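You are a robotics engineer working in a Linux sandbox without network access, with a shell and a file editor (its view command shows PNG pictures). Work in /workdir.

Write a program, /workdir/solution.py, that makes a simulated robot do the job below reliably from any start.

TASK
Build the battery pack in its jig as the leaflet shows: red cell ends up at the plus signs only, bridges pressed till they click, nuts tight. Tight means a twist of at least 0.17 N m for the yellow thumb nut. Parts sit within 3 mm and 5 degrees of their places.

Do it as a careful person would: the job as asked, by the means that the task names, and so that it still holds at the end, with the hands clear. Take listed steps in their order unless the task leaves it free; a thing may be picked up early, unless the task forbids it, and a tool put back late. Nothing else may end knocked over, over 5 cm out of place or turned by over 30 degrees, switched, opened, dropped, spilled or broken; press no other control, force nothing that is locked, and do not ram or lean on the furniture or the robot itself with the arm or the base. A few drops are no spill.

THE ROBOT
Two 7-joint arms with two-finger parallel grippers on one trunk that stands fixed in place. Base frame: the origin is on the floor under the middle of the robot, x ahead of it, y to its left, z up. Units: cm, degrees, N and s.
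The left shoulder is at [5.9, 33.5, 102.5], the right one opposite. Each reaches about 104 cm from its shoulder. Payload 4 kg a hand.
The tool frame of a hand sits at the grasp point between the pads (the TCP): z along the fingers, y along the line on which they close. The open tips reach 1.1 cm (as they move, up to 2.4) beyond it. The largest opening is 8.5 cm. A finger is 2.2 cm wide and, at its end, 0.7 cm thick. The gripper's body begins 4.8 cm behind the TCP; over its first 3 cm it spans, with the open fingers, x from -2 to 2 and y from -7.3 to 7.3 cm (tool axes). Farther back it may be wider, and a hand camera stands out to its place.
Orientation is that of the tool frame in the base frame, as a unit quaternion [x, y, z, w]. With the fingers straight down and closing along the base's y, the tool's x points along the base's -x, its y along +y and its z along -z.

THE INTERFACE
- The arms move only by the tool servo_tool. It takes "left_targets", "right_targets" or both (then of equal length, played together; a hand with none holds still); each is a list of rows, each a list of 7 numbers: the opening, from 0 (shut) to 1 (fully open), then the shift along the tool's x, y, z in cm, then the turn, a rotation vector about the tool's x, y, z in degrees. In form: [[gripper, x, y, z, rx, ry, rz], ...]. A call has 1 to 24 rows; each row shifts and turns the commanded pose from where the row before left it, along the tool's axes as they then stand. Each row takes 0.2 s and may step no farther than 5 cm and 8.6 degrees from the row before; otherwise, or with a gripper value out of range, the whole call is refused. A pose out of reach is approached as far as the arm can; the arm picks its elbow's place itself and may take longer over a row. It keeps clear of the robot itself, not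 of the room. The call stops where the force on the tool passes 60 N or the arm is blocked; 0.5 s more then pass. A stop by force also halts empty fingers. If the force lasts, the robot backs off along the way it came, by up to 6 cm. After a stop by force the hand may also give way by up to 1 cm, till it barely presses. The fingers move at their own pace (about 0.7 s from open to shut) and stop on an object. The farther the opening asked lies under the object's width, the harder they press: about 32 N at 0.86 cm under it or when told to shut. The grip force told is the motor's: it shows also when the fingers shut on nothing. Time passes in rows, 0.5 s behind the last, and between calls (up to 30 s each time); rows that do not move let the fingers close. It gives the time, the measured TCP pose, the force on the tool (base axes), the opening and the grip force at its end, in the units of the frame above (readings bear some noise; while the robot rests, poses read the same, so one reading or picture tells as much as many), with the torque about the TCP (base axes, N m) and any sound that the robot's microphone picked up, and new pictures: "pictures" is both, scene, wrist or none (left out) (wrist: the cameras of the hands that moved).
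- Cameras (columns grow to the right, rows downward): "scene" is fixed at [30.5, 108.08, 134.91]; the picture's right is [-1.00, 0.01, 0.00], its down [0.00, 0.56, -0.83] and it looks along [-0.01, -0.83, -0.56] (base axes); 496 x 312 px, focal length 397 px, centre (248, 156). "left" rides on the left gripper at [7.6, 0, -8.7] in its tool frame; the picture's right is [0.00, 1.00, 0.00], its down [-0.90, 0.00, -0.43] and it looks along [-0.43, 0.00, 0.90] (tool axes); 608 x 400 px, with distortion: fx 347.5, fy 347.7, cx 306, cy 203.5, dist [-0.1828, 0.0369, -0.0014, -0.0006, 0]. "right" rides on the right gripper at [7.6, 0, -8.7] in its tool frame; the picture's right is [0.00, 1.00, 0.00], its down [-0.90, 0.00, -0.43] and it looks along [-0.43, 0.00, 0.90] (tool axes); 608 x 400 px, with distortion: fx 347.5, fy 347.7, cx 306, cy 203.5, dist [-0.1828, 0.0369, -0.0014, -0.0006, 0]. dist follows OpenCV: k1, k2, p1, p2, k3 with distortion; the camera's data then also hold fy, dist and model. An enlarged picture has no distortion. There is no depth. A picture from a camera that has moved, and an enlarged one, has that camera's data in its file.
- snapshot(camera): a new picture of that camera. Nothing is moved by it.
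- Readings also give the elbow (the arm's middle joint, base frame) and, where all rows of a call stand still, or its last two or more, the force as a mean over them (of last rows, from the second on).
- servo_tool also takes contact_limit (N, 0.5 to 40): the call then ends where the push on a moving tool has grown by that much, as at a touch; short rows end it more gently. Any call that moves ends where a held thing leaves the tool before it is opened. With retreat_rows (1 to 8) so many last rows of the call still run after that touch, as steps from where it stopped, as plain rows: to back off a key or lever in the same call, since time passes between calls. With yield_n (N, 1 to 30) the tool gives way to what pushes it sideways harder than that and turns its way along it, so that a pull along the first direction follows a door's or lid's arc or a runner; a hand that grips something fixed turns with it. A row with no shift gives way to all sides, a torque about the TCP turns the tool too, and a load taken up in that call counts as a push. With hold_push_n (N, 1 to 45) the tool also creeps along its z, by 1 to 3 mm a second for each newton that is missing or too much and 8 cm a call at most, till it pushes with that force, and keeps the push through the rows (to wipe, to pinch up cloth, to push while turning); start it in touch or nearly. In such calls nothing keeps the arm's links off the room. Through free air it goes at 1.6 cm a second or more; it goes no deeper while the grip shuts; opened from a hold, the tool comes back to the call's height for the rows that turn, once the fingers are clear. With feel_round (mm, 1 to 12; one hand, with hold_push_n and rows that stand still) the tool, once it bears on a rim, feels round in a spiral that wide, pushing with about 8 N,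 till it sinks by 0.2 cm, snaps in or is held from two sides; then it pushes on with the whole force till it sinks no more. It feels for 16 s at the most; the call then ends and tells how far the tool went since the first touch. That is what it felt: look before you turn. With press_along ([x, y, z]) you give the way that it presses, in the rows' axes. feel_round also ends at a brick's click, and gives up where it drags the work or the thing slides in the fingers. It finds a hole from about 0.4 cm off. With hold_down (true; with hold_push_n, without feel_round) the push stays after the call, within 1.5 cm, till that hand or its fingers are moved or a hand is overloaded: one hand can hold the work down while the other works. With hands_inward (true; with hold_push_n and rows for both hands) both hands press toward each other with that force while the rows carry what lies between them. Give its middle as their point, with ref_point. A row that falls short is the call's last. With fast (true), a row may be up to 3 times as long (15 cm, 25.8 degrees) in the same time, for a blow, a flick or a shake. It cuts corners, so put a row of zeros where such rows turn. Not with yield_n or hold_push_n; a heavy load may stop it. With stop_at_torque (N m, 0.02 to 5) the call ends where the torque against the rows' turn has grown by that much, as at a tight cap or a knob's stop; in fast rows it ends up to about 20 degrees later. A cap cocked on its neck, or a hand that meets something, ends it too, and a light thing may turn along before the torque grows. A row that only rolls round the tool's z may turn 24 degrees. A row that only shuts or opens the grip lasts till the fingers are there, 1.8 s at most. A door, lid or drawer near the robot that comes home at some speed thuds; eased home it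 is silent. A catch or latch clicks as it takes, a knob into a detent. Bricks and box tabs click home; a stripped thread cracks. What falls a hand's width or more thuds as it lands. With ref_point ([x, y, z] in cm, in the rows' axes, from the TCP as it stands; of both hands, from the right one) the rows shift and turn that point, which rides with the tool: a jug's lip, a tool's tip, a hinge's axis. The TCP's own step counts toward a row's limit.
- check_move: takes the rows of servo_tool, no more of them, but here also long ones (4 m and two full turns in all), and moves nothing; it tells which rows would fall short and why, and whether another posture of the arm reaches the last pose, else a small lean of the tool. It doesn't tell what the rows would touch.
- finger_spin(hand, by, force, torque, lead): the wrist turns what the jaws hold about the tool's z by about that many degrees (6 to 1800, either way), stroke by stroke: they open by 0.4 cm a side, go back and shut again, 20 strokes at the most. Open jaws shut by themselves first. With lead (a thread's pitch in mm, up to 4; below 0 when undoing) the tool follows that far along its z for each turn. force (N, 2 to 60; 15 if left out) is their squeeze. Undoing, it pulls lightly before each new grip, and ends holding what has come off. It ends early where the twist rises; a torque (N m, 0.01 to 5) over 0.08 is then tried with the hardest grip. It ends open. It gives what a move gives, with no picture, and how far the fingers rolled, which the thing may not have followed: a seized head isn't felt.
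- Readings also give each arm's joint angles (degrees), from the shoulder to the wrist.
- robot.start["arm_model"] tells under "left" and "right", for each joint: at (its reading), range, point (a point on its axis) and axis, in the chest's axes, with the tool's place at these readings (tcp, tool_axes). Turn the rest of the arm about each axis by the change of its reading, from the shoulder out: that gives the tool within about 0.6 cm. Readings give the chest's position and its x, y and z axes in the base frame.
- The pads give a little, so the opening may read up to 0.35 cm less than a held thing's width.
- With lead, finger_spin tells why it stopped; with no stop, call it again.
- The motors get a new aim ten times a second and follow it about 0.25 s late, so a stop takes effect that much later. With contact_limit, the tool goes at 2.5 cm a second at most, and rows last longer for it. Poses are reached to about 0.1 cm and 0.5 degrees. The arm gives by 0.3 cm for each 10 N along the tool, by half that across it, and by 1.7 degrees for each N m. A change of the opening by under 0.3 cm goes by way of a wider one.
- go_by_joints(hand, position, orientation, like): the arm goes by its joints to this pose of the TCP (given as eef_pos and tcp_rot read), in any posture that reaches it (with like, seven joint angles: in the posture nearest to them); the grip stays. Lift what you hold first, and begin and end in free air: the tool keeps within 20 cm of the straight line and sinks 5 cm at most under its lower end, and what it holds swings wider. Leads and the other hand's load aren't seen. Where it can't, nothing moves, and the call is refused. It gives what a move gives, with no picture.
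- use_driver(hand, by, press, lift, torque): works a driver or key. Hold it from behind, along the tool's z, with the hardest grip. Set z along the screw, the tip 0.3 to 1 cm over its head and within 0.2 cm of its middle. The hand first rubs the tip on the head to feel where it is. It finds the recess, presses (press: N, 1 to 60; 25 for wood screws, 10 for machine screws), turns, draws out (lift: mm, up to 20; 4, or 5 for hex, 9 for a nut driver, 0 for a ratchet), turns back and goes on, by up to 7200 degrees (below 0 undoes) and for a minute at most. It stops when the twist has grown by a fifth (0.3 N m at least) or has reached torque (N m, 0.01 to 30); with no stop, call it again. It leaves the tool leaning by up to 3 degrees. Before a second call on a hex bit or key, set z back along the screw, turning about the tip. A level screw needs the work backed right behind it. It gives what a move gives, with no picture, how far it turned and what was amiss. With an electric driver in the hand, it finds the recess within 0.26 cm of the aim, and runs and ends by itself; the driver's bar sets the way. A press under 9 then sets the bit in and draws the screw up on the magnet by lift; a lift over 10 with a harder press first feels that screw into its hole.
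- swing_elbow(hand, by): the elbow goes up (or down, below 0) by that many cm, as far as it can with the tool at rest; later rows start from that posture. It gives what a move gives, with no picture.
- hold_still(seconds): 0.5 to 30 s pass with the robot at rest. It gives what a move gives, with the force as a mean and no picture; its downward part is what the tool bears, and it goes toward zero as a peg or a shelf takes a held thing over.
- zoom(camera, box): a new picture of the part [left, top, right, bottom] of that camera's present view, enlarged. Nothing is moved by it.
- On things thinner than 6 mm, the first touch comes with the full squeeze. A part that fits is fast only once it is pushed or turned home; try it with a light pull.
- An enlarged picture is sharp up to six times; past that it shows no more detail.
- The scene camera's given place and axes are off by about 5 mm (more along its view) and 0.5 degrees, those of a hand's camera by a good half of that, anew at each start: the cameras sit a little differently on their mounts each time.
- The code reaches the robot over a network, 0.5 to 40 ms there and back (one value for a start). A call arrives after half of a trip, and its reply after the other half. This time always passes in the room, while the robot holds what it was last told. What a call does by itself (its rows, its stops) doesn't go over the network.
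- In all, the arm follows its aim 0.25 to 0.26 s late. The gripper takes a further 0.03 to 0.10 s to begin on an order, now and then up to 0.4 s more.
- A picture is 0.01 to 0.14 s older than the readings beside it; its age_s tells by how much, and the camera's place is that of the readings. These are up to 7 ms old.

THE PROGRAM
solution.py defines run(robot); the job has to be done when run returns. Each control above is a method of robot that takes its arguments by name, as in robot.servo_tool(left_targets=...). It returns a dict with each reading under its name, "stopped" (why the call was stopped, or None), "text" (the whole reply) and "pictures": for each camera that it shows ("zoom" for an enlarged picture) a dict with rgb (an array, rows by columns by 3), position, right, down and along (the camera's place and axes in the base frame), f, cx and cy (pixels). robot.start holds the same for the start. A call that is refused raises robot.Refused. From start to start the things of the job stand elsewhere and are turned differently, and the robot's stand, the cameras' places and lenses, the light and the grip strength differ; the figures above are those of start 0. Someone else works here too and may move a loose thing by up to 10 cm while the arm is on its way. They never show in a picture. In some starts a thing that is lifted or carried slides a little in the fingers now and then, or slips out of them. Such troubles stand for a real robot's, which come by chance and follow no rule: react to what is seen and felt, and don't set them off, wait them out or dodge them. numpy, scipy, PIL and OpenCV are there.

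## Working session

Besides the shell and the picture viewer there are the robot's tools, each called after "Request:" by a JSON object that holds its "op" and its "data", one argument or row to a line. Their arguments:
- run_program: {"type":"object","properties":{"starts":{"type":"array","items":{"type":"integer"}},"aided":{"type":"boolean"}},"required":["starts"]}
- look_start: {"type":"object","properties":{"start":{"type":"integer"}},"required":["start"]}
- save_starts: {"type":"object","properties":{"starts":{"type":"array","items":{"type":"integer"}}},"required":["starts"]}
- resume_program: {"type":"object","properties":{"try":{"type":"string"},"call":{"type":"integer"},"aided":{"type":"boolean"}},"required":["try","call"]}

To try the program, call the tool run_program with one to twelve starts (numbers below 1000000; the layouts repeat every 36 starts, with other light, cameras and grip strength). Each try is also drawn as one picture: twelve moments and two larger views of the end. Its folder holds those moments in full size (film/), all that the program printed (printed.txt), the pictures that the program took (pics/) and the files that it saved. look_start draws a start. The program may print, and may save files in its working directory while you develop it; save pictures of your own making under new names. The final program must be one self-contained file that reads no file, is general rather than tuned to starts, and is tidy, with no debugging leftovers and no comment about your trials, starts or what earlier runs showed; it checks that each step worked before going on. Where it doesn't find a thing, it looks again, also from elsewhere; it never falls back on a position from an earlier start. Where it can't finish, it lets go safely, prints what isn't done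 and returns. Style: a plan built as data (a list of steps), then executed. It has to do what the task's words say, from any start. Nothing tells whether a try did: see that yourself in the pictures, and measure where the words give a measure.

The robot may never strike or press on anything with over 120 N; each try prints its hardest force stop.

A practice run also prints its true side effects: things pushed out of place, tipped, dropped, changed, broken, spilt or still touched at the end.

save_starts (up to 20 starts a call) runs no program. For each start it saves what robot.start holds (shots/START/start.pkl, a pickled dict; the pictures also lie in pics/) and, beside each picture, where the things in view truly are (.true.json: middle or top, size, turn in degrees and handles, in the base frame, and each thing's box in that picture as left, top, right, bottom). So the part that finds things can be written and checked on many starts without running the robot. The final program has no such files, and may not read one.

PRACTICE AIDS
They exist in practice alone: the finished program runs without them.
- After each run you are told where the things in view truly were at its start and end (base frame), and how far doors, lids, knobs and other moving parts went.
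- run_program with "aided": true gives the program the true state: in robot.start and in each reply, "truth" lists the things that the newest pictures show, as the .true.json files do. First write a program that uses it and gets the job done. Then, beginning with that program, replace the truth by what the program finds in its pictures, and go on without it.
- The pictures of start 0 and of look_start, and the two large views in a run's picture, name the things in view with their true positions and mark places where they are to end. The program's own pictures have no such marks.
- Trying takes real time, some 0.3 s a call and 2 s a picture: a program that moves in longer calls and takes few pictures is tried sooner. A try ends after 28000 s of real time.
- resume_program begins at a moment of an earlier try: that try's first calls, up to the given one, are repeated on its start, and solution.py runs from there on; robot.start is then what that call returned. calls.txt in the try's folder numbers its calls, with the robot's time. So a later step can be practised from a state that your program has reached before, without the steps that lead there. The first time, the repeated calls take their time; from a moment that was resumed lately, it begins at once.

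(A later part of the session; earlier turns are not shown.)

```bash
cd /workdir; cat src/60_choose.py src/70_looking.py
```

```text
# ---------------------------------------------------------------- choosing a hand and a grip

PITCHES = (0, 7, -7, 14, -14, 22, -22, 30, -30, 38, -38, 45, -45, 52, -52, 57, 61)
SKEWS = (0, 12, -12, 21, -21, 33, -33)  # shutting jaws turn a skew bridge straight
BAR_OFFSETS = (3, -3, 5.5, -5.5, 7.5, -7.5)
OPEN_BY, BARELY_OPEN_BY, RELEASE_BY = 1.3, 0.6, 0.9
ELBOW_ROOM = 2.5
EASY = 9.0


@dataclass
class Seat:
    """Where a part is to sit, and from how far above it is guided in."""
    pose: np.ndarray
    depth: float
    on_pack: bool = False


@dataclass
class Transfer:
    """A way to take a part and bring it to a seat; the grip is the tool's pose in the part's axes."""
    cost: float
    arm: Arm
    part: Part
    take: np.ndarray
    grip: np.ndarray
    width: float
    gap: float
    seat: Seat = None


def grip_from_above(shape, turn, pitch, along=0.0, lengthwise=False):
    """The tool's pose in the part's axes that holds it from above once it rests with this turn, and the width held."""
    R, size = tool_turn(90 * lengthwise, pitch), shape.extent(turn)
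    width = size[0 if lengthwise else 1]
    lowest = shape.grip_z if upright(turn) and not lengthwise else 0.3 - size[2] / 2
    tip = R[:, 2] * (1, 1, 0) + along * bearing(90 * lengthwise) + UP * (lowest + PAD_HALF * abs(R[2, 0]))
    return pose(turn=turn.T) @ pose(tip - tip_reach(width) * R[:, 2], R), width


def resting(shape, T):
    """The turn with which a part rests the same way up as at this pose."""
    return rot(shape.side) if shape.side and not upright(T) else np.eye(3) if T[2, 2] > 0 else END_OVER_END


def turn_toward(shape, T, goal):
    """The next way to rest on the way from a pose to a goal; upside down, that is on its side."""
    return rot(shape.side) if shape.side and T[2, 2] * goal[2, 2] < -0.35 else resting(shape, goal)


def backed_off(T, by):
    return T @ pose((0, 0, -by))


def cheapest(ways):
    return min((way for way in ways if way and way.cost < math.inf), key=lambda way: way.cost, default=None)


class Chooser:
    """Weighs the ways of taking and putting parts by reach, lean and room."""

    def __init__(self, bench, arms):
        self.bench, self.arms = bench, arms
        self.shunned = []
        self.tight = False

    def effort(self, arm, room, T, gap, lift, slack=0.0):
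        """What it costs to work at this pose and to rise straight from it; infinite if that can't be done."""
        top = shifted(T, UP * lift)
        if not all(arm.reaches(end, -slack, 152 + 20 * slack) for end in (top, T)):
            return math.inf
        if any(gap_xy(arm.wrist(T), other.park[:3, 3]) < 22 for other in self.arms if other is not arm):
            return math.inf
        things, table = room.round_hand(T, gap)
        things = np.minimum.reduce([things, room.round_hand(backed_off(T, 3), gap)[0], room.round_hand(top, gap)[0]])
        if min(things[:4].min() / 0.15, things[4:].min() / 0.4, table[4:].min() / 0.5,
               room.round_forearm(arm, T) / 1.5) < (0.3 if self.tight else 1.0) - 2 * slack:
            return math.inf
        failures = sum(tried is arm and gap_xy(old[:3, 3], T[:3, 3]) < 3 and turn_between(old, T) < 25
                       for tried, old in self.shunned)
        return (angle_between(T[:3, 2], -UP) / 10 + 1.5 * ((1 - things / 1.5).clip(0) ** 2).sum() + 3 * failures
                + max(abs(arm.roll(T)) - 105, 0) / 25
                + max(np.linalg.norm(arm.wrist(top) - arm.shoulder) - arm.span + 3, 0) / 3)

    def take(self, arm, room, part, grip, width, leeway):
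        """The cheapest way to get this grip on a loose part, higher by up to the leeway, or None."""
        best = None
        for skew, spin in itertools.product(SKEWS[:5 if width > 3 else 7] if part.shape is BRIDGE else (0,),
                                            part.shape.spins):
            lying = turned(part.pose, UP * skew, part.place) @ spin
            T = lying @ grip
            gap = width + (BARELY_OPEN_BY if self.tight else OPEN_BY) + 3 * abs(math.sin(math.radians(skew)))
            tips = backed_off(T, -tip_reach(width))[2, 3] - np.abs(T[2, :2]) @ (PAD_HALF, gap / 2 + 0.7)
            sunk = max(room.level + 0.22 - tips, 0)
            if abs(T[2, 1]) > 0.6 or T[2, 2] > -0.45 or sunk > leeway:
                continue
            T = shifted(T, UP * sunk)
            cost = abs(skew) / 6 + sunk + 8 * abs(T[2, 1]) + 0.5 * arm.way_to(T)
            if not best or cost < best.cost:
                cost += self.effort(arm, room, T, gap, 2.5)
                best = cheapest([best, Transfer(cost, arm, part, T, inverse(lying) @ T, width, gap)])
        return best

    def takes(self, room, part, turn, pitch, lengthwise=False):
        """The ways to take a part such that the tool leans by pitch once the part rests with this turn."""
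        leeway = 0.35 if upright(part.pose) == upright(turn) else 1.0
        offsets = BAR_OFFSETS if part.shape.size[0] > 9 else (0.7, -0.7) * (lengthwise and part.shape.round)
        for arm, along in itertools.product(self.arms, (0, *offsets)):
            way = self.take(arm, room, part, *grip_from_above(part.shape, turn, pitch, along, lengthwise), leeway)
            if way:
                yield replace(way, cost=way.cost + abs(along) / 1.5 + lengthwise)

    def best_takes(self, room, part, turn):
        """The best few ways to take a part that is then to be set down on the table with this turn."""
        ways = [way for pitch in PITCHES if pitch > -40 or part.shape is CELL and upright(turn)
                for lengthwise in {False, part.shape is BRIDGE or not upright(turn)}
                for way in self.takes(room, part, turn, pitch, lengthwise)]
        return sorted(ways, key=lambda way: way.cost)[:8]

    def put(self, room, way, seat):
        """The cost of the best way to seat a part that is held so, and the part's pose there."""
        ways = []
        for T in (seat.pose @ spin for spin in way.part.shape.spins[:None if upright(seat.pose) else 1]):
            tool = T @ way.grip
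            cost = self.effort(way.arm, room, tool, way.width + RELEASE_BY, seat.depth + 1.0)
            ways.append((cost + 0.5 * way.arm.way_to(tool, way.take)
                         + seat.on_pack * (angle_between(tool[:3, 2], -UP) / 13) ** 2, T))
        return min(ways, key=lambda way: way[0])

    def direct(self, room, part, seat, pitches=PITCHES):
        """The best transfer of a part to a seat in one go, or None."""
        if self.bench.askew(part) or part.pose[2, 2] * seat.pose[2, 2] < 0:
            return None
        best = None
        for pitch in pitches:
            if best and best.cost < abs(pitch) / 5:
                break
            for way in self.takes(room, part, resting(part.shape, seat.pose), pitch):
                if not best or way.cost < best.cost:
                    best = cheapest([best, replace(way, cost=way.cost + self.put(room, way, seat)[0], seat=seat)])
        return best

    def rests_for(self, room, part, turn):
        """Free places on the mat where a part can wait with this turn, the nearest first."""
        bench, shape = self.bench, part.shape
        places = MAP[bench.mat_seen & (MAP[:, :2] % 4 == 0).all(1)] + UP * (bench.level + shape.extent(turn)[2] / 2)
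        for place in sorted(places, key=lambda place: gap_xy(place, part.place)):
            if gap_xy(place, bench.base[:3, 3]) < 32 and any(
                    arm.reaches(pose(place + UP * 7, tool_turn(heading(arm.shoulder - place)))) for arm in self.arms):
                for yaw in range(0, 360 if not upright(turn) else 30 if shape.round else 180, 30):
                    T = flat(*place, yaw) @ pose(turn=turn)
                    if bench.on_mat(apply(T, 1.2 * shape.surface)) and room.round_part(shape, T, False) > ELBOW_ROOM:
                        yield Seat(T, 0.5)

    def onward(self, room, part, seat):
        """The best way on from a resting place: to the seat, or else a take that turns the part toward it."""
        if seat and part.pose[2, 2] * seat.pose[2, 2] > 0.9:
            return self.direct(room, part, seat, PITCHES[:7])
        return cheapest(self.best_takes(room, part, turn_toward(part.shape, part.pose, (seat or part).pose)))

    def by_way_of_a_rest(self, room, part, seat=None):
        """The best transfer to a resting place from which a part can go on, turning it if possible; or None."""
        turns = turn_toward(part.shape, part.pose, (seat or part).pose), resting(part.shape, part.pose)
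        found = []
        for turn in turns[:1 if np.allclose(*turns) else 2]:
            takes = self.best_takes(room, part, turn)
            for rest in itertools.islice(self.rests_for(room, part, turn), 400 if takes else 0):
                first = cheapest(replace(way, cost=way.cost + self.put(room, way, rest)[0], seat=rest) for way in takes)
                second = first and self.onward(room, Part(part.shape, rest.pose), seat)
                if second:
                    found.append(replace(first, cost=first.cost + second.cost))
                if len(found) > 11:
                    break
            if found:
                break
        return cheapest(found)

    def clearing(self, parts):
        """The best transfer that takes away a loose part which hems one of these in, or None."""
        return cheapest(self.by_way_of_a_rest(Room(self.bench, other), other) for other in self.bench.loose
                        if other not in parts and other.shape is not RACK
                        and min(map(other.gap_to, parts)) < ELBOW_ROOM - 0.1)

    def transfer(self, parts, seat):
        """The best next transfer that gets one of these parts toward a seat, or None. Tight ways come last."""
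        rooms = [(Room(self.bench, part), part) for part in parts]
        for self.tight in (False, True):
            best = cheapest(self.direct(room, part, seat) for room, part in rooms)
            if not best or best.cost > EASY:
                best = cheapest([best, *(self.by_way_of_a_rest(room, part, seat) for room, part in rooms)])
            best = best or self.clearing(parts)
            if best:
                return best
        return None

# ---------------------------------------------------------------- getting about and looking

TABLE_GUESS, SETTLING_TIME = 74.2, 0.5
OVERVIEWS = ((38, 22, 120), (42, 45, 120), (52, 10, 118), (27, 8, 120))
# the hand's turn from the outward direction, its outward lean, its distance, and how far aside it looks
BASE_VIEWS = ((60, 0, 34, 7), (115, 26, 27, -6), (180, 4, 29, 5), (245, 26, 34, -8), (300, 0, 27, 6))
CRUISING_HEIGHTS, CARRYING_HEIGHTS = (8.0, 12.5, 17.0, 23.0, 30.0), (3.2, 5.0)


class Looker:
    """Moves the hands through free air and learns the bench from their cameras."""

    def __init__(self, robot):
        self.robot = robot
        self.arms = [Arm(robot, side) for side in ("right", "left")]
        self.bench = None

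    def picture(self, arm):
        arm.note(self.robot.hold_still(seconds=SETTLING_TIME))
        view = View(self.robot.snapshot(camera=arm.side)["pictures"][arm.side], arm.camera_error, arm.mat_colour)
        arm.mat_colour = view.mat
        if not arm.load:
            for block in finger_blocks(arm.gap):
                view.hidden |= view.cover(apply(arm.tool, grid(*block)), 3)
        return view

    def look(self, arm):
        return self.bench.observe(self.picture(arm))

    def raised(self, arm, room, T, gap, height):
        """T, lifted till the hand and its load are that high over the table."""
        lowest = room.round_hand(T, gap)[1].min()
        if arm.load:
            lowest = min(lowest, apply(T, arm.load.surface())[:, 2].min() - room.level)
        return arm.within_reach(shifted(T, UP * max(height - lowest, 0)))

    def travel(self, arm, goal, gap=None):
        """Go to a pose by the lowest way that clears everything. The other hand makes room first."""
        for other in self.arms:
            if other is not arm and np.linalg.norm(other.aim[:3, 3] - other.park[:3, 3]) > 5 and goal is not arm.park:
                self.travel(other, other.park)
        room, width = Room(self.bench), max(arm.gap, gap or 0)
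        ends = min(room.on_the_way(arm, T, width) for T in (arm.aim, goal))

        def spare(corners, wanted):
            route = [corners[0], *arm.route(corners)]
            poses = [T for A, B in zip(route, route[1:]) for T in line(A, B, 1.6, 9)]
            return min((room.on_the_way(arm, T, width) - wanted - 0.5 * (not arm.reaches(T, -0.3, 175)) for T in poses),
                       default=0.0)

        best = -math.inf, None
        for height in CARRYING_HEIGHTS * bool(arm.load) + CRUISING_HEIGHTS:
            up, over = (self.raised(arm, room, T, width, height) for T in (arm.aim, goal))
            least = min(spare([up, over], 1.5), *(spare(leg, min(ends, 0.6) - 0.15)
                                                  for leg in ([arm.aim, up], [over, goal])))
            best = max(best, (least, (up, over, goal)), key=lambda way: way[0])
            if least >= 0:
                break
        if best[0] < -1.0:
            raise Trouble(f"no free way for the {arm.side} hand")
        arm.go(*best[1], gap=gap)

    def view_of(self, arm, target, turn, lean, distance, aside=0.0):
        """A pose in reach and in free air from which the hand's camera sees the target, or None."""
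        outward, room = heading(target - arm.shoulder), Room(self.bench)
        upright_view = arm.viewpoint(target + aside * bearing(outward + turn + 90), outward + turn, distance)
        too_near = arm.overreach(upright_view)[1] > 0
        for degrees in range(0, -30, -4) if too_near and not lean else (*range(lean, 62, 4), -lean, -0.7 * lean):
            T = turned(upright_view, -degrees * bearing(outward + 90), target)
            if (arm.reaches(T, 1.0, 140) and room.on_the_way(arm, T, MAX_GAP) > 2.5
                    and room.round_hand(T, MAX_GAP)[1].min() > CRUISING_HEIGHTS[0]):
                return T
        return None

    def find_base(self):
        """Look down on the table from high up till the base is found and its signs are read."""
        views, places = [], grid(np.arange(20, 100, BASE_REST.step), np.arange(-60, 70, BASE_REST.step), TABLE_GUESS)
        surroundings = Probe(ring(12.5, 0, 16), ("mat",), 0.4)
        for x, y, z in OVERVIEWS:
            for arm in self.arms:
                arm.go(arm.within_reach(pose((x, y * arm.outward, z), tool_turn(20 * arm.outward))))
                views.append(self.picture(arm))
                if arm is self.arms[0]:
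                    arm.go(arm.park)
            on_mat = places[agreement(views, surroundings, places[:, None] + surroundings.points) > 0.9]
            for _, guess in spot(views, BASE_REST, on_mat, 0.4)[:2]:
                self.bench = Bench(guess)
                self.bench.find_leaflet(views + [View(self.robot.start["pictures"]["scene"])])
                T = self.view_of(arm, guess[:3, 3] + UP * SIGN_Z, BASE_VIEWS[0][0] * arm.outward, 0, 36)
                if T is not None:
                    self.travel(arm, T)
                    base = match_signs(self.picture(arm), guess)
                    if base is not None:
                        self.bench.base = base
                        return list(zip(self.arms * len(OVERVIEWS), views))
                    self.travel(arm, arm.park)
            arm.go(arm.park)
        raise Trouble("the base was not found")

    def read_signs(self, arm):
        """Look at the base from several sides. Gives the views, and what they show of its signs."""
        views, sightings = [], []
        for shift in (0, 25):
            for turn, lean, distance, aside in BASE_VIEWS:
                target = self.bench.base[:3, 3] + UP * SIGN_Z
                T = self.view_of(arm, target, (turn + shift) * arm.outward, lean, distance, aside)
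                if T is None:
                    continue
                self.travel(arm, T)
                views.append(self.picture(arm))
                base = match_signs(views[-1], self.bench.base)
                if base is not None and turn_between(base, self.bench.base) < 20:
                    numbers, pixels = sign_middles(views[-1], base)
                    if len(numbers) > 4:
                        sightings.append((views[-1], numbers, pixels))
            if len(sightings) > 3:
                break
        if len(sightings) < 3:
            raise Trouble(f"the {arm.side} camera can't read the signs on the base")
        return [(arm, view) for view in views], sightings

    def survey(self):
        """Measure the base together with the cameras' mounts, then find the leaflet and the loose parts."""
        views, sightings = self.find_base(), []
        for arm in reversed(self.arms):
            more, signs = self.read_signs(arm)
            views, sightings = more + views, [signs, *sightings]
        for arm, found in zip(self.arms, adjust(self.bench.base, sightings)):
            arm.base, arm.camera_error = found
        self.bench.base = between(self.arms[0].base, self.arms[1].base, 0.5)
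        for arm, view in views:
            view.correct(arm.camera_error)
        self.bench.find_leaflet([view for _, view in views])
        for _, view in views:
            self.bench.observe(view)

    def view_at(self, place, turns, distance):
        """A picture of a place from the first of these sides that a hand can get to, or None."""
        arms = sorted(self.arms, key=lambda arm: gap_xy(place, arm.shoulder) + 0.3 * gap_xy(place, arm.aim[:3, 3]))
        for arm, turn in itertools.product(arms, turns):
            T = self.view_of(arm, place, turn, 0, distance)
            if T is not None:
                self.travel(arm, T, MAX_GAP)
                return self.picture(arm)
        return None

    def views_round(self, place):
        """Close pictures of a place from up to four sides."""
        for turns in ((75, 100, 50), (150, 130, 170), (215, 235, 195), (290, 265, 310)):
            view = self.view_at(place, turns, 25)
            if view:
                yield view

    def tour(self, near):
        """Pictures of the whole bench, first round a given place."""
        places = apply(self.bench.base, [(0, 0, 0), *(r * bearing(a + r) for r in (20, 38) for a in range(0, 360, 60))])
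        if near is not None:
            places = [(*near[:2], self.bench.level), *sorted(places, key=lambda place: gap_xy(place, near))]
        for turns, distance in (((180, 120, 240, 70, 290), 36), ((70, 290, 120, 240, 180), 27)):
            for place in map(np.array, places):
                view = self.view_at(place, turns, distance)
                if view:
                    yield view

    def examine(self, shape, place):
        """The part near a place, however it lies, measured from several sides; or None."""
        seen = []
        for view in self.views_round(place):
            off = {patch: np.linalg.norm(patch.middle - view.project(place)) / view.scale(place)
                   for patch in self.bench.unexplained(view, shape)}
            seen += [patch for patch in off if off[patch] == min(off.values()) < 5 + max(shape.size) / 4]
        eyes = [patch.view.eye - place for patch in seen]
        if any(angle_between(a, b) > 12 for a, b in itertools.combinations(eyes, 2)):
            T, merit = fit_anyhow(shape, seen)
            if merit > 0.35:
                return Part(shape, T, 10.0)
        return None

    def hunt(self, shape, near=None):
        """Look over the bench till a missing part of this shape is found. True if it is."""
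        bench, examined = self.bench, []
        for view in self.tour(near):
            known = list(bench.loose)
            new = [part for part in bench.observe(view) if part.shape is shape and part not in known]
            bench.loose = [part for part in bench.loose if part not in new]
            clues = [(part.place, part) for part in new] + [
                (view.ground(patch.middle, bench.level + 1.5)[0], None) for patch in bench.unexplained(view, shape)]
            for place, spotted in clues:
                fresh = all(gap_xy(place, old) > 3 for old in examined)
                if fresh and gap_xy(place, bench.base[:3, 3]) < WORK_RADIUS + 10:
                    examined.append(place)
                    part = self.examine(shape, place) or spotted
                    if part:
                        bench.loose.append(part)
                        return True
        return False
```

```bash
cd /workdir; cat src/80_building.py src/85_nuts.py src/90_plan.py
```

```text
# ---------------------------------------------------------------- taking and fitting parts

ATTEMPTS = 6


def pad_depth(shape, T):
    """How far the tool must back off for its tips to be clear of a part that it holds from above."""
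    return (shape.size[2] / 2 - shape.grip_z) / max(-T[2, 2], 0.6) + 1.0


def pad_frame(tool):
    """Axes between the pads: y along the line on which they close, z up."""
    return flat(*apply(tool, (0, 0, 1.5)), heading(tool[:3, 1]) - 90)


class Builder(Looker):
    """Carries out the steps of the plan, checking each."""

    def __init__(self, robot):
        super().__init__(robot)
        self.chooser = self.way = None

    def prepare(self):
        self.survey()
        self.chooser = Chooser(self.bench, self.arms)

    def stock(self, step, near):
        """Find any missing parts for a step. Gives them in the order of choice: fallen, right way up, upside down."""
        for _ in range(self.bench.lacks(step.shape)):
            self.hunt(step.shape, near)
        parts = self.bench.all_of(step.shape)
        if not parts:
            raise Trouble(f"no {step.shape.name} is to be found")
        fallen = [part for part in parts if self.bench.askew(part)]
        ready = [part for part in parts if part not in fallen and (part.pose[2, 2] > 0) == step.red_up]
        return [choice for choice in (fallen, ready) if choice] or [parts]

    def follow_part(self, way):
        """Look at the part again and move the grip with it; false if it is gone or no longer fit to take so."""
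        before = way.part.pose
        if way.part not in self.look(way.arm):
            self.bench.loose = [part for part in self.bench.loose if part is not way.part]
            self.chooser.shunned.append((way.arm, way.take))
            return False
        way.take = way.part.pose @ inverse(before) @ way.take
        effort = self.chooser.effort(way.arm, Room(self.bench, way.part), way.take, way.gap, 2.5, slack=0.4)
        still_there = gap_xy(before[:3, 3], way.part.place) < 1.5 and turn_between(before, way.part.pose) < 20
        return still_there and effort < math.inf

    def approach(self, step):
        """Bring an open hand just over a part for this step. Gives the transfer that is to follow."""
        way = None
        for _ in range(8):
            stock, seat = self.stock(step, way and way.part.place), step.seat(self.bench.base)
            way = next(filter(None, (self.chooser.transfer(parts, seat) for parts in stock)), None)
            if not way:
                self.bench.loose.remove(stock[0][0])
                self.hunt(step.shape, stock[0][0].place)
                raise Trouble(f"no hand can get at the {step.shape.name}")
            arm, depth = way.arm, pad_depth(way.part.shape, way.take)
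            self.chooser.shunned.append((arm, way.take))
            hover = self.raised(arm, Room(self.bench), backed_off(way.take, depth + 4), way.gap, 5.0)
            self.travel(arm, hover, way.gap)
            self.chooser.shunned.pop()
            if self.follow_part(way):
                if arm.slide(backed_off(way.take, depth), contact_limit=6)["stopped"]:
                    raise Trouble(f"the hand met something on its way to the {way.part.shape.name}")
                if self.follow_part(way):
                    return way
        raise Trouble(f"the {step.shape.name} is never where it was seen")

    def take(self, way):
        arm, part = way.arm, way.part
        self.chooser.shunned.append((arm, way.take))
        arm.slide(backed_off(way.take, pad_depth(part.shape, way.take) - 0.6), 0.4)
        arm.slide(way.take, 0.4, contact_limit=4)
        miss = (inverse(arm.tool) @ way.take)[:3, 3]
        if np.linalg.norm(miss) > 0.45:
            raise Trouble(f"the fingers can't get round the {part.shape.name}")
        arm.grip(0)
        if not -0.5 < arm.gap - way.width < 0.6:
            arm.grip(way.gap)
            raise Trouble(f"the fingers missed the {part.shape.name}")
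        self.chooser.shunned.pop()
        self.bench.loose.remove(part)
        arm.load = Part(part.shape, pose(miss * (1, 0, 1)) @ inverse(way.grip))
        arm.follow(line(arm.aim, shifted(arm.aim, UP * 2.5), 1.0))

    def check_grip(self, arm):
        """See whether the load has slid down or turned in the fingers."""
        view, shape, T = self.picture(arm), arm.load.shape, arm.tool @ arm.load.pose
        slid, edges = fit_edges([view], shape, shifted(T, -UP * 0.8), (0, 0.15, 1.3, 0, 0, 0), pad_frame(arm.tool))
        turned_too, more = fit_edges([view], shape, slid, (0.4, 0.15, 0.4, 0, 12, 0), pad_frame(arm.tool))
        if edges < 0.62 and more > edges + 0.15:
            arm.hold(turned_too)
        elif edges > 0.4 and abs(slid[2, 3] - T[2, 3]) > 0.25:
            arm.hold(slid)

    def put(self, way, seat):
        """Carry the load to its seat and guide it home. Gives the pose that it was meant to have."""
        arm, shape = way.arm, way.part.shape
        goal = self.chooser.put(Room(self.bench), way, seat)[1]

        def tool_at(height):
            return shifted(goal, UP * height) @ inverse(arm.load.pose)

        def height():
            return (arm.tool @ arm.load.pose - goal)[2, 3]

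        self.travel(arm, arm.within_reach(tool_at(seat.depth + 2.0)))
        for _ in range(3):
            self.check_grip(arm)
            arm.slide(tool_at(seat.depth + 0.8), 0.5, contact_limit=4)
            arm.slide(tool_at(seat.depth + 0.3), 0.3, contact_limit=4)
            heard = arm.slide(tool_at(-0.8 if seat.on_pack else -1.6), 0.25, contact_limit=4)["text"]
            if not seat.on_pack:
                return goal
            down = list(-arm.aim[2, :3])
            if height() > 0.35:
                heard += arm.follow([arm.aim] * 3, hold_push_n=8, feel_round=3, press_along=down)["text"]
            clicks = shape is BRIDGE
            if clicks and height() < 0.6 and "heard: snap" not in heard:
                heard += arm.follow([arm.aim] * 6, hold_push_n=15, press_along=down)["text"]
            if "heard: snap" in heard if clicks else height() < 0.35:
                return goal
            arm.slide(tool_at(seat.depth + 1.0), 0.7)
        raise Trouble(f"the {shape.name} won't go home")

    def let_go(self, arm, shape):
        arm.load = None
        arm.grip(arm.gap + RELEASE_BY + 0.15)
        arm.slide(backed_off(arm.tool, pad_depth(shape, arm.tool)), 1.0)

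    def shows_seated(self, view, step):
        """Whether the picture shows the part at its seat, the right way up."""
        shape, T = step.shape, step.seat(self.bench.base).pose
        length, width, height = shape.size
        T, edges = fit_edges([view], shape, T, (0.3, 0.3, 0.6 if shape is NUT else 0.3, 0, 0, 0),
                             floor=self.bench.level + SIGN_Z + 0.3)
        face = ring(0.33 * width, 0) if shape.round else border(length - 0.5, width - 0.7, 0, 0.5)
        seen, coloured = view.test(apply(T, face) + UP * height / 2, shape.colours[-1:])
        return edges > 0.68 and seen.mean() > 0.4 and (coloured.sum() > 0.15 * seen.sum()) == step.red_up

    def seated(self, step, *views):
        """Whether the part is seen at its seat, in these pictures or else from other sides."""
        views = itertools.chain(views, self.views_round(step.seat(self.bench.base).pose[:3, 3]))
        return any(self.shows_seated(view, step) for view in views)

    def fit(self, step):
        """Bring a part to its seat, by way of resting places if need be, and see that it stays there."""
        for _ in range(6):
            self.way = way = self.approach(step)
            self.take(way)
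            goal = self.put(way, step.seat(way.arm.base) if way.seat.on_pack else way.seat)
            self.let_go(way.arm, way.part.shape)
            if way.seat.on_pack:
                self.bench.fitted.append(Part(step.shape, goal))
                if not self.seated(step, self.picture(way.arm)):
                    self.bench.fitted.pop()
                    raise Dropped(step.shape, goal[:3, 3], "did not stay in its place")
                return
            self.bench.loose.append(Part(way.part.shape, goal, 5.0))
        raise Trouble(f"the {step.shape.name} can't be brought to the pack")

    def set_aside(self, arm):
        """Put the load down on a free place."""
        room, shape, T = Room(self.bench), arm.load.shape, arm.tool @ arm.load.pose
        rests = itertools.islice(self.chooser.rests_for(room, Part(shape, T), resting(shape, T)), 600)
        rest = next((rest for rest in rests if self.chooser.put(room, self.way, rest)[0] < math.inf), None)
        if rest is None:
            raise Trouble(f"there is no place to put the {shape.name} down")
        goal = self.put(self.way, rest)
        self.let_go(arm, shape)
        self.bench.loose.append(Part(shape, goal, 5.0))

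    def recover(self, trouble):
        """Get the hands empty and into free air, and look for whatever has fallen."""
        for arm in self.arms:
            if arm.load:
                arm.slide(shifted(arm.aim, UP * 2.5), 1.0)
                self.set_aside(arm)
            if arm.aim[2, 3] < TABLE_GUESS + 20:
                arm.grip(min(max(arm.gap, arm.opening) + RELEASE_BY * (arm.opening < arm.gap), MAX_GAP))
                arm.slide(arm.within_reach(shifted(backed_off(arm.aim, 3), UP * 3)), 2.0)
            if isinstance(trouble, FellShort) and trouble.arm is arm:
                arm.slide(self.raised(arm, Room(self.bench), arm.aim, arm.gap, CRUISING_HEIGHTS[-1]), 4.0)
                arm.unwind()
        if isinstance(trouble, Dropped):
            self.robot.hold_still(seconds=2)
            self.hunt(trouble.shape, trouble.place)

    def withdraw(self):
        """Let go of everything and take both hands away."""
        self.recover(None)
        for arm in self.arms if self.bench else ():
            self.travel(arm, arm.park)

# ---------------------------------------------------------------- running the nuts down

STROKE_STEP, LIGHT_GRIP = 11.0, 1.9
NUT_HOME, THREAD_TURNS, THREAD_PITCH = 9.8, 6.0, 0.1
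SEATING_TWIST, PROVING_TWIST, FINAL_TURN = 0.1, 0.24, 12.0


class Fitter(Builder):
    """Also screws the thumb nuts down."""

    def __init__(self, robot):
        super().__init__(robot)
        self.turns = {}

    def stroke_round(self, nut):
        """The arm and the poses of the longest stroke round a nut, with no more lean than it takes."""
        room, strokes = Room(self.bench, nut), []
        for arm, pitch in itertools.product(self.arms, (0, 8, 15, 22, 30, 38, 45)):
            grip, width = grip_from_above(NUT, np.eye(3), pitch)
            yaws = heading(arm.shoulder - nut.place) + STROKE_STEP * np.arange(12, -13, -1)
            poses = [flat(*nut.place, yaw) @ grip for yaw in yaws]
            for fits, run in itertools.groupby(
                    poses, lambda T: self.chooser.effort(arm, room, T, width + OPEN_BY, 2.0) < math.inf):
                run = list(run)
                if fits and len(run) > 3:
                    strokes.append((len(run) - pitch / 4 - 3 * arm.way_to(run[0]), arm, run))
        if not strokes:
            raise Trouble("no hand can turn the nut")
        return max(strokes, key=lambda stroke: stroke[0])[1:]

    def turn(self, arm, nut, degrees, row, **options):
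        """Turn the hand clockwise round the nut. Gives the degrees turned, and whether the twist stopped it."""
        start, count = arm.aim, math.ceil(abs(degrees) / row)
        angles = degrees * np.arange(1, count + 1) / count
        if start[2, 2] < -0.998:
            poses = [start @ flat(0, 0, 0, angle) for angle in angles]
        else:
            poses = [turned(start, -UP * angle, nut.place) for angle in angles]
        stopped = arm.follow(poses, **options)["stopped"]
        if stopped and "torque grew" not in stopped:
            raise Trouble(f"the hand was stopped while it turned the nut: {stopped}")
        return min(zip(angles, poses), key=lambda step: turn_between(step[1], arm.tool))[0], bool(stopped)

    def pinch(self, arm, nut, at, gap):
        """Open, go back round the nut to the start of the stroke, and take hold again."""
        arm.grip(NUT.size[0] + OPEN_BY)
        self.turn(arm, nut, (heading(arm.aim[:3, 1]) - heading(at[:3, 1]) - 30) % 360 - 330, ROLL_DEG)
        arm.slide(at)
        arm.grip(gap)
        if abs(arm.gap - NUT.size[0]) > 0.25:
            raise Trouble("the nut is not between the fingers")

    def screw_down(self, step):
        """Set a nut on its post and run it down with a light grip; once it resists, tighten it with the full one."""
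        seat = step.seat(self.bench.base).pose
        nut = next((part for part in self.bench.fitted
                    if part.shape is NUT and gap_xy(part.place, seat[:3, 3]) < 1), None)
        if nut in self.turns and not self.seated(step):
            self.bench.fitted.remove(nut)
            raise Dropped(NUT, nut.place, "has come off its post")
        if nut is None:
            self.fit(replace(step, foot=NUT_HOME + THREAD_TURNS * THREAD_PITCH))
            nut = self.bench.fitted[-1]
        nut.pose = seat
        made, resists = self.turns.setdefault(nut, [0.0]), False
        arm, stroke = self.stroke_round(nut)
        start, span = stroke[0], STROKE_STEP * (len(stroke) - 1)
        self.travel(arm, arm.within_reach(shifted(start, UP * 4)), NUT.size[0] + OPEN_BY)
        if arm.slide(start, 0.5, contact_limit=4)["stopped"]:
            raise Trouble("the fingers can't get round the nut")
        for _ in range(math.ceil(2 * THREAD_TURNS * 360 / span) + 4):
            self.pinch(arm, nut, start, 0 if resists else LIGHT_GRIP)
            if resists:
                twist = PROVING_TWIST - np.clip(arm.read("torque")[2], -0.12, 0.06)
                degrees, tight = self.turn(arm, nut, min(span - FINAL_TURN, 60), 2.5, stop_at_torque=twist)
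                if tight and made[0] < THREAD_TURNS - 1.5:
                    raise Trouble("the nut binds before it is down")
                if tight:
                    self.turn(arm, nut, FINAL_TURN, 2.0)
                    return self.let_go(arm, NUT)
                resists = False
            else:
                arm.slide(shifted(arm.aim, -UP * THREAD_PITCH))
                degrees, resists = self.turn(arm, nut, span, ROLL_DEG, stop_at_torque=SEATING_TWIST)
                resists |= made[0] + degrees / 360 > THREAD_TURNS + 0.3
            made[0] += degrees / 360
        raise Trouble("the nut turns without getting tight")

# ---------------------------------------------------------------- the plan, as the leaflet gives it

@dataclass
class Step:
    """One thing to do with a part: where along the base, how high its foot ends, and from what height it is guided."""
    words: str
    action: object
    shape: Shape
    x: float
    foot: float
    entry: float
    red_up: bool = True

    def seat(self, base):
        turn = np.eye(3) if self.red_up else END_OVER_END
        return Seat(base @ pose((self.x, 0, self.foot + self.shape.size[2] / 2), turn), self.entry - self.foot, True)


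PLAN = [
    *(Step(f"cell, red end up, at plus sign {n}", Fitter.fit, CELL, x, 1.1, SIGN_Z)
      for n, x in enumerate(POCKETS[PLUS], 1)),
    *(Step(f"cell, red end down, at minus sign {n}", Fitter.fit, CELL, x, 1.1, SIGN_Z, red_up=False)
      for n, x in enumerate(POCKETS[~PLUS], 1)),
    Step("spacer over the cells", Fitter.fit, SPACER, 0.0, SLEEVE_TOP, POST_TIP),
    *(Step(f"bridge {n} clicked in", Fitter.fit, BRIDGE, x, 7.65, 8.4)
      for n, x in enumerate(POCKETS.reshape(3, 2).mean(1), 1)),
    Step("hood over the bridges", Fitter.fit, HOOD, 0.0, 8.0, POST_TIP),
    *(Step(f"thumb nut {n} on and tight", Fitter.screw_down, NUT, x, NUT_HOME, POST_TIP)
      for n, x in enumerate(POSTS, 1)),
]


def persist(fitter, action, *arguments):
    """Do something; after each trouble, set things straight and try again. True once it is done."""
    trouble = None
    for _ in range(ATTEMPTS):
        try:
            if trouble:
                fitter.recover(trouble)
            action(fitter, *arguments)
            return True
        except (Trouble, fitter.robot.Refused) as error:
            trouble = error
            print(f"Trouble: {trouble}.")
    return False


def run(robot):
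    fitter = Fitter(robot)
    left = list(PLAN)
    if persist(fitter, Fitter.prepare):
        while left and persist(fitter, left[0].action, left[0]):
            left.pop(0)
    persist(fitter, Fitter.withdraw)
    print("Not done: " + "; ".join(step.words for step in left) + "." if left else "The pack is built.")
```

```bash
cd /workdir; cat dev/straytest.py; echo ------; cat /tmp/t1.py; echo ------; cat /tmp/t2.py; echo -----; cat dev/wrap.py; echo ----; cat dev/droptest.py; cat dev/ed.py; cat build.sh
```

```text
import sys; sys.path.insert(0,'/workdir/dev')
from wrap import *
from show import sheet
def samples():
    for f in sorted(glob.glob('/workdir/runs/020_*/drop_*.pkl')):
        name,t,ns,place=pickle.load(open(f,'rb')); run=f.split('/')[3]
        if not ns: continue
        sh=SHAPES[name]; c=np.array(t['centre']); b=state_at(run,ns[-1]); vs=[]
        for n in ns:
            v,d=view_at(run,n)
            if b.bench.leaflet is not None: v.hidden|=v.cover(apply(b.bench.leaflet,LEAFLET_SURFACE))
            for p in b.bench.loose:
                if (p.shape is sh or (sh is SPACER and p.shape is RACK)) and np.linalg.norm(p.place-c)>1: v.hidden|=v.cover(p.surface(),2)
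            vs.append(v)
        yield run,ns,sh,t,c,b,vs
def crop(v,sh,T,c,size=170):
    R=int(v.scale(c)*(11 if sh.size[0]>9 else 4.5 if sh is CELL else 3)); m=v.project(c)
    im=cv2.resize(cv2.getRectSubPix(v.rgb,(2*R,2*R),tuple(m)),(size,size),interpolation=cv2.INTER_CUBIC)
    if T is not None:
        for q in v.project(apply(T,visible_edges(sh,apply(inverse(T),v.eye))[0])): cv2.circle(im,tuple(np.rint((q-m+R)*size/2/R-0.5).astype(int)),0,(0,255,255),-1)
    return im
if __name__=='__main__':
    ims=[];lab=[]
    for run,ns,sh,t,c,b,vs in samples():
        t0=time.time()
        seen=[min(ps,key=lambda p:np.linalg.norm(p.middle-v.project(c))) for v in vs for ps in [[p for p in patches(v,sh,74.2) if np.linalg.norm(p.middle-v.project(c))/v.scale(c)<4]] if ps]
        if len(seen)<2: print(run[9:],ns[0],sh.name,'only',len(seen)); continue
        T,miss=fit_anyhow(sh,seen)
        tilt=angle_between(T[:3,2],UP); err=np.linalg.norm(T[:3,3]-c); dt=min(abs(tilt-t['tilt']),abs(180-tilt-t['tilt']) if sh is SPACER else 999)
        if err>0.2 or dt>6 or miss<0.6: print(run[9:],ns[0],sh.name,len(seen),'err',T[:3,3]-c,'tilt %.0f/%d miss %.3f  %.1fs'%(tilt,t['tilt'],miss,time.time()-t0))
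        if sh in(BRIDGE,NUT) and t['tilt']>20:
            for v in vs: ims.append(crop(v,sh,T,c,200)); lab.append(f'{run[9:]}/{ns[0]}')
    sheet(ims,6,labels=lab)
------
import sys; sys.path.insert(0,'/workdir/dev')
from straytest import *
run='021_start7'; c=np.array([71.8,8.1,74.9]); ns=[284,287,290,293]
b=state_at(run,280); vs=[view_at(run,n)[0] for n in ns]
seen=[]
for v in vs:
    ps=[p for p in b.bench.unexplained(v,BRIDGE)]
    print([ (np.linalg.norm(p.middle-v.project(c))/v.scale(c)).round(1) for p in ps])
    seen+=[p for p in ps if np.linalg.norm(p.middle-v.project(c))/v.scale(c)<4]
T,m=fit_anyhow(BRIDGE,seen); print(T,m)
U=flat(*c,-112)@pose(turn=END_OVER_END)
for G in (U,flat(*c,-112)):
    print([fit_edges([v],BRIDGE,G,(0.5,0.5,0.5,20,20,20))[1] for v in vs], fit_edges(vs,BRIDGE,G,(0.5,0.5,0.5,20,20,20)))
U=fit_edges(vs,BRIDGE,U,(0.5,0.5,0.5,20,20,20))[0]
sheet([crop(v,BRIDGE,X,c,300) for X in (None,T,U) for v in vs],4)
import copy
for r in (0.66,0.7,0.74,0.78,0.82):
  for x in (1.1,1.15):
   for z in (-0.75,-0.62):
    S=replace(BRIDGE,marks=(BRIDGE.marks[0],*holes(r,z,(-x,x))))
    T,e=fit_edges(vs,S,U,(0.5,0.5,0.5,20,20,20)); print(r,x,z,T[:3,3],round(e,3))
------
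import sys; sys.path.insert(0,'/workdir/dev')
from straytest import *
def study(run,c,ns,sh,G0):
    b=state_at(run,ns[0]); vs=[view_at(run,n)[0] for n in ns]
    seen=[p for v in vs for p in b.bench.unexplained(v,sh) if np.linalg.norm(p.middle-v.project(c))/v.scale(c)<4]
    T,m=fit_anyhow(sh,seen); print(len(seen),T[:3,3],'tilt',angle_between(T[:3,2],UP),m)
    U,e=fit_edges(vs,sh,G0,(0.5,0.5,0.5,20,20,20)); print(U[:3,3],angle_between(U[:3,2],UP),e)
    return vs,T,U
if __name__=='__main__':
    c=np.array([59.0,-21.1,74.9])
    vs,T,U=study('023_start127',c,[573,576,579,582],NUT,pose(c,END_OVER_END))
    def crop2(v,X):
        R=int(v.scale(c)*1.8); m=v.project(c); size=300
        im=cv2.resize(cv2.getRectSubPix(v.rgb,(2*R,2*R),tuple(m)),(size,size),interpolation=cv2.INTER_CUBIC)
        if X is not None:
            for q in v.project(apply(X,visible_edges(NUT,apply(inverse(X),v.eye))[0])): cv2.circle(im,tuple(np.rint((q-m+R)*size/2/R-0.5).astype(int)),1,(0,255,255),-1)
        return im
    sheet([crop2(v,X) for X in (None,T,U) for v in vs],4)
-----
"""dev wrapper: logs calls, dumps states for resume"""
import sys,time,pickle,os,glob,traceback; sys.path.insert(0,'/workdir/dev')
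import sol
from sol import *
import truth as TR
np.set_printoptions(precision=2,suppress=True,linewidth=200)
NAMES={'purple cell':CELL,'cell spacer':SPACER,'link bridge':BRIDGE,'pack hood':HOOD,'yellow thumb nut':NUT}
SHAPES={s.name:s for s in (CELL,SPACER,BRIDGE,HOOD,NUT,RACK,BASE,JIG)}
class Proxy:
    def __init__(s,robot,n=0):
        s.r=robot; s.start=robot.start; s.Refused=robot.Refused; s.n=n; s.t=0; s.truth=robot.start.get('truth'); s.f=open('log.txt','w'); s.npic=0; s.drop=None; s.gap={'left':0,'right':0}; s.t0=time.time()
    def log(s,*a):
        print(f'[{s.n} {s.t:.0f}s]',*a,file=s.f); s.f.flush()
    def __getattr__(s,name):
        f=getattr(s.r,name)
        def call(**k):
            who='>'.join(fr.name for fr in traceback.extract_stack()[:-1] if fr.filename.endswith('sol.py') and fr.name not in('follow','<lambda>','run','persist','fit','<genexpr>','slide','go','picture','screw_down'))
            fake=False
            if name=='servo_tool' and s.drop is not None and who.endswith('put>travel') and 'set_aside' not in who:
                key=[a for a in k if 'targets' in a][0]; rows=[list(x) for x in k[key]]; i=int(s.drop*len(rows)); s.drop=None; fake=True
                rows=rows[:min(i+3,22)]
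                while len(rows)<i+3 and len(rows)<22: rows.append([0.0]*7)
                for x in rows[-3:]: x[0]=(s.gap[key[:-8]]+0.8)/8.5
                k[key]=rows+[[0.0]*7]; s.log('FAKE DROP at row',i)
            try: r=f(**k)
            except s.r.Refused as e:
                s.log(who,name,'REFUSED',e); raise
            s.n+=1; s.t=r.get('t',s.t)
            for h in s.gap: s.gap[h]=r.get(h+'_finger_gap',s.gap[h])
            if fake: r=dict(r); r['stopped']='the held thing left the tool'; r['text']+='\nthe held thing left the tool; the commanded pose is now the measured one'
            if r.get('pictures'):
                s.npic+=len(r['pictures']); s.pic=next(iter(r['pictures'].values())); s.truth=r.get('truth',s.truth)
            side='left' if 'left_targets' in k or k.get('hand')=='left' else 'right'
            if name=='hold_still' and k['seconds']<1: pass
            elif name in('snapshot','zoom'): s.log(who,name,k['camera'],'pic',s.npic)
            else:
                extra=[l for l in r['text'].split('\n') if not l.startswith(('t:','left_','right_','chest','truth')) and 'joints allow' not in l]
                s.log(who,side[0],name[:6],len(k.get(side+'_targets',())),{a:b for a,b in k.items() if 'targets' not in a and a not in('hand','press_along','ref_point')} or '',r.get(side+'_eef_pos'),'F',r.get(side+'_ft_force'),'M',r.get(side+'_torque'),'g',r.get(side+'_finger_gap'),r.get(side+'_finger_force'),' | '.join(extra)[:260])
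            return r
        return call
class P(pickle.Pickler):
    def persistent_id(s,o):
        if isinstance(o,Proxy): return 'robot'
        if isinstance(o,Shape): return o.name
class U(pickle.Unpickler):
    def persistent_load(s,i): return s.robot if i=='robot' else SHAPES[i]
def dump(b,tag):
    for a in b.arms: a.readings={k:v for k,v in a.readings.items() if k not in('pictures','truth')}
    P(open(f'state_{b.robot.n}_{tag}.pkl','wb')).dump(b)
def restore(robot,path):
    u=U(open(path,'rb')); u.robot=Proxy(robot,int(os.path.basename(path).split('_')[1])); return u.load()
def true_near(px,shape,place):
    c=[t for t in px.truth or [] if NAMES.get(t['name']) is shape]
    return min(c,key=lambda t:np.linalg.norm(np.array(t['centre'])-place),default=None)
def layout(robot):
    L=robot.start['left_eef_pos']
    return min(range(36),key=lambda s:np.linalg.norm(np.array(TR.start(s)['left_eef_pos'])-L))
_fit_edges=sol.fit_edges
def fit_edges_logged(views,shape,guess,spread,*a,**k):
    W,edges=_fit_edges(views,shape,guess,spread,*a,**k); fr=sys._getframe(1); who=fr.f_code.co_name
    if who=='shows_seated': fr.f_locals['self'].robot.log('   SEATED %.2f'%edges,(W-guess)[:3,3])
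    if who=='check_grip':
        arm=fr.f_locals['arm']; px=arm.robot
        N=arm.tool@arm.load.pose; t=true_near(px,arm.load.shape,W[:3,3]); F=pad_frame(arm.tool)[:3,:3]
        tr=None if t is None else (np.array(t['centre'])-N[:3,3])@F
        px.log('   LOAD','full' if spread[0] else 'slid',shape.name,'pitch %.0f'%angle_between(arm.tool[:3,2],-UP),'fit',(W-N)[:3,3]@F,'turn %.1f'%(rotvec(W[:3,:3]@N[:3,:3].T)@F)[1],'e %.2f'%edges,'true',tr,t and t['tilt'])
    return W,edges
sol.fit_edges=fit_edges_logged
def brief(px,shape=None): return [(t['name'][-4:],t['centre'],t['yaw'],t['tilt']) for t in px.truth or [] if t['name'] in NAMES and (shape is None or NAMES[t['name']] is shape)]
_recover=Builder.recover
def recover(self,trouble):
    px=self.robot
    if trouble: px.log('TROUBLE',trouble); dump(self,'trouble')
    _recover(self,trouble)
    if isinstance(trouble,Dropped): px.log('AFTER DROP',trouble.shape.name,trouble.place,brief(px,trouble.shape),'lacks',self.bench.lacks(trouble.shape))
Builder.recover=recover
_persist=sol.persist
def persist(f,action,*a):
    px=f.robot; i=PLAN.index(a[0]) if a else action.__name__
    dump(f,f'step{i}'); ok=_persist(f,action,*a)
    px.log('DONE' if ok else 'FAILED',i,'real',round(time.time()-px.t0),[np.array(x.read('joint angles')).round().astype(int).tolist() for x in f.arms])
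    if i=='prepare' and ok: px.log('prep',f.bench.base[:3,3],round(heading(f.bench.base[:3,0]),2),[x.camera_error for x in f.arms],{s.name:len(f.bench.all_of(s)) for s in SHAPES.values()})
    return ok
sol.persist=persist
_pic=Looker.picture
def picture(self,arm):
    v=_pic(self,arm); px=self.robot
    pickle.dump(dict(pic=px.pic,err=arm.camera_error,mat=v.mat,tool=arm.tool,gap=arm.gap,loaded=bool(arm.load),truth=px.truth,side=arm.side),open(f'pic_{px.n:03d}.pkl','wb'))
    return v
Looker.picture=picture
def dev_run(robot):
    sol.print=lambda *a: (px.log('PRINT',*a), print(str(a[0])[:70]) if not a[0].startswith('Trouble') else None)
    px=Proxy(robot); sol.run(px)
def dev_resume(robot,path,first):
    f=restore(robot,path); px=f.robot
    sol.print=lambda *a: (px.log('PRINT',*a), print(str(a[0])[:70]))
    return f
def view_at(run,n):
    d=pickle.load(open(f'/workdir/runs/{run}/pic_{n:03d}.pkl','rb')); v=View(d['pic'],d['err'],d['mat'])
    if not d['loaded']:
        for b in finger_blocks(d['gap']): v.hidden|=v.cover(apply(d['tool'],grid(*b)),3)
    return v,d
def state_at(run,n):
    class R: start={}; Refused=Exception
    f=max((f for f in glob.glob(f'/workdir/runs/{run}/state_*.pkl') if int(os.path.basename(f).split('_')[1])<=n),key=lambda f:int(os.path.basename(f).split('_')[1]))
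    cwd=os.getcwd(); os.chdir('/tmp'); b=restore(R,f); os.chdir(cwd); return b
def overlay(v,parts):
    im=v.rgb.copy(); im[v.hidden]=im[v.hidden]//2+np.array([0,0,60],np.uint8)
    for p in parts:
        pts,_=visible_edges(p.shape,apply(inverse(p.pose),v.eye))
        for q in v.project(apply(p.pose,pts)): cv2.circle(im,tuple(np.rint(q).astype(int)),1,(0,255,0),-1)
    return im
----
import sys; sys.path.insert(0,'/workdir/dev')
from wrap import *
import wrap
NDROP=3
def nut_only(f,step):
    f.fit(replace(step, foot=NUT_HOME + THREAD_TURNS * THREAD_PITCH))
def run(robot):
    px=Proxy(robot)
    sol.print=lambda *a: px.log('PRINT',*a)
    rng=np.random.default_rng(int(robot.start['pictures']['scene']['rgb'].sum()))
    drops={int(rng.choice([0,1,2,3,4,5])),int(rng.choice([7,8,9])),int(rng.choice([6,10,11,12])),int(rng.choice(13))}
    f=Fitter(px); out=[]
    if sol.persist(f,Fitter.prepare):
        for i,st in enumerate(PLAN):
            if i in drops: px.drop=float(rng.uniform(0.05,0.9))
            ok=sol.persist(f,nut_only if st.shape is NUT else st.action,st)
            if i in drops or not ok: out.append(f"{i}{'+' if ok else '-'}")
            if not ok: break
    sol.persist(f,Fitter.withdraw); print(*out)
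def edit(path,*pairs):
    path='/workdir/src/'+path+'.py' if '/' not in path else path
    s=open(path).read()
    for a,b in pairs:
        if isinstance(a,tuple):
            i=s.index(a[0]); j=s.index(a[1],i) if a[1] else len(s); s=s[:i]+b+s[j:]
        else:
            assert s.count(a)==1,(path,a,s.count(a)); s=s.replace(a,b)
    open(path,'w').write(s)
#!/bin/bash
cd /workdir; python3 - <<'P'
import glob
parts=[open(f).read().strip('\n') for f in sorted(glob.glob('src/*.py'))]
open('dev/sol.py','w').write('\n\n\n'.join(parts)+'\n')
P
```

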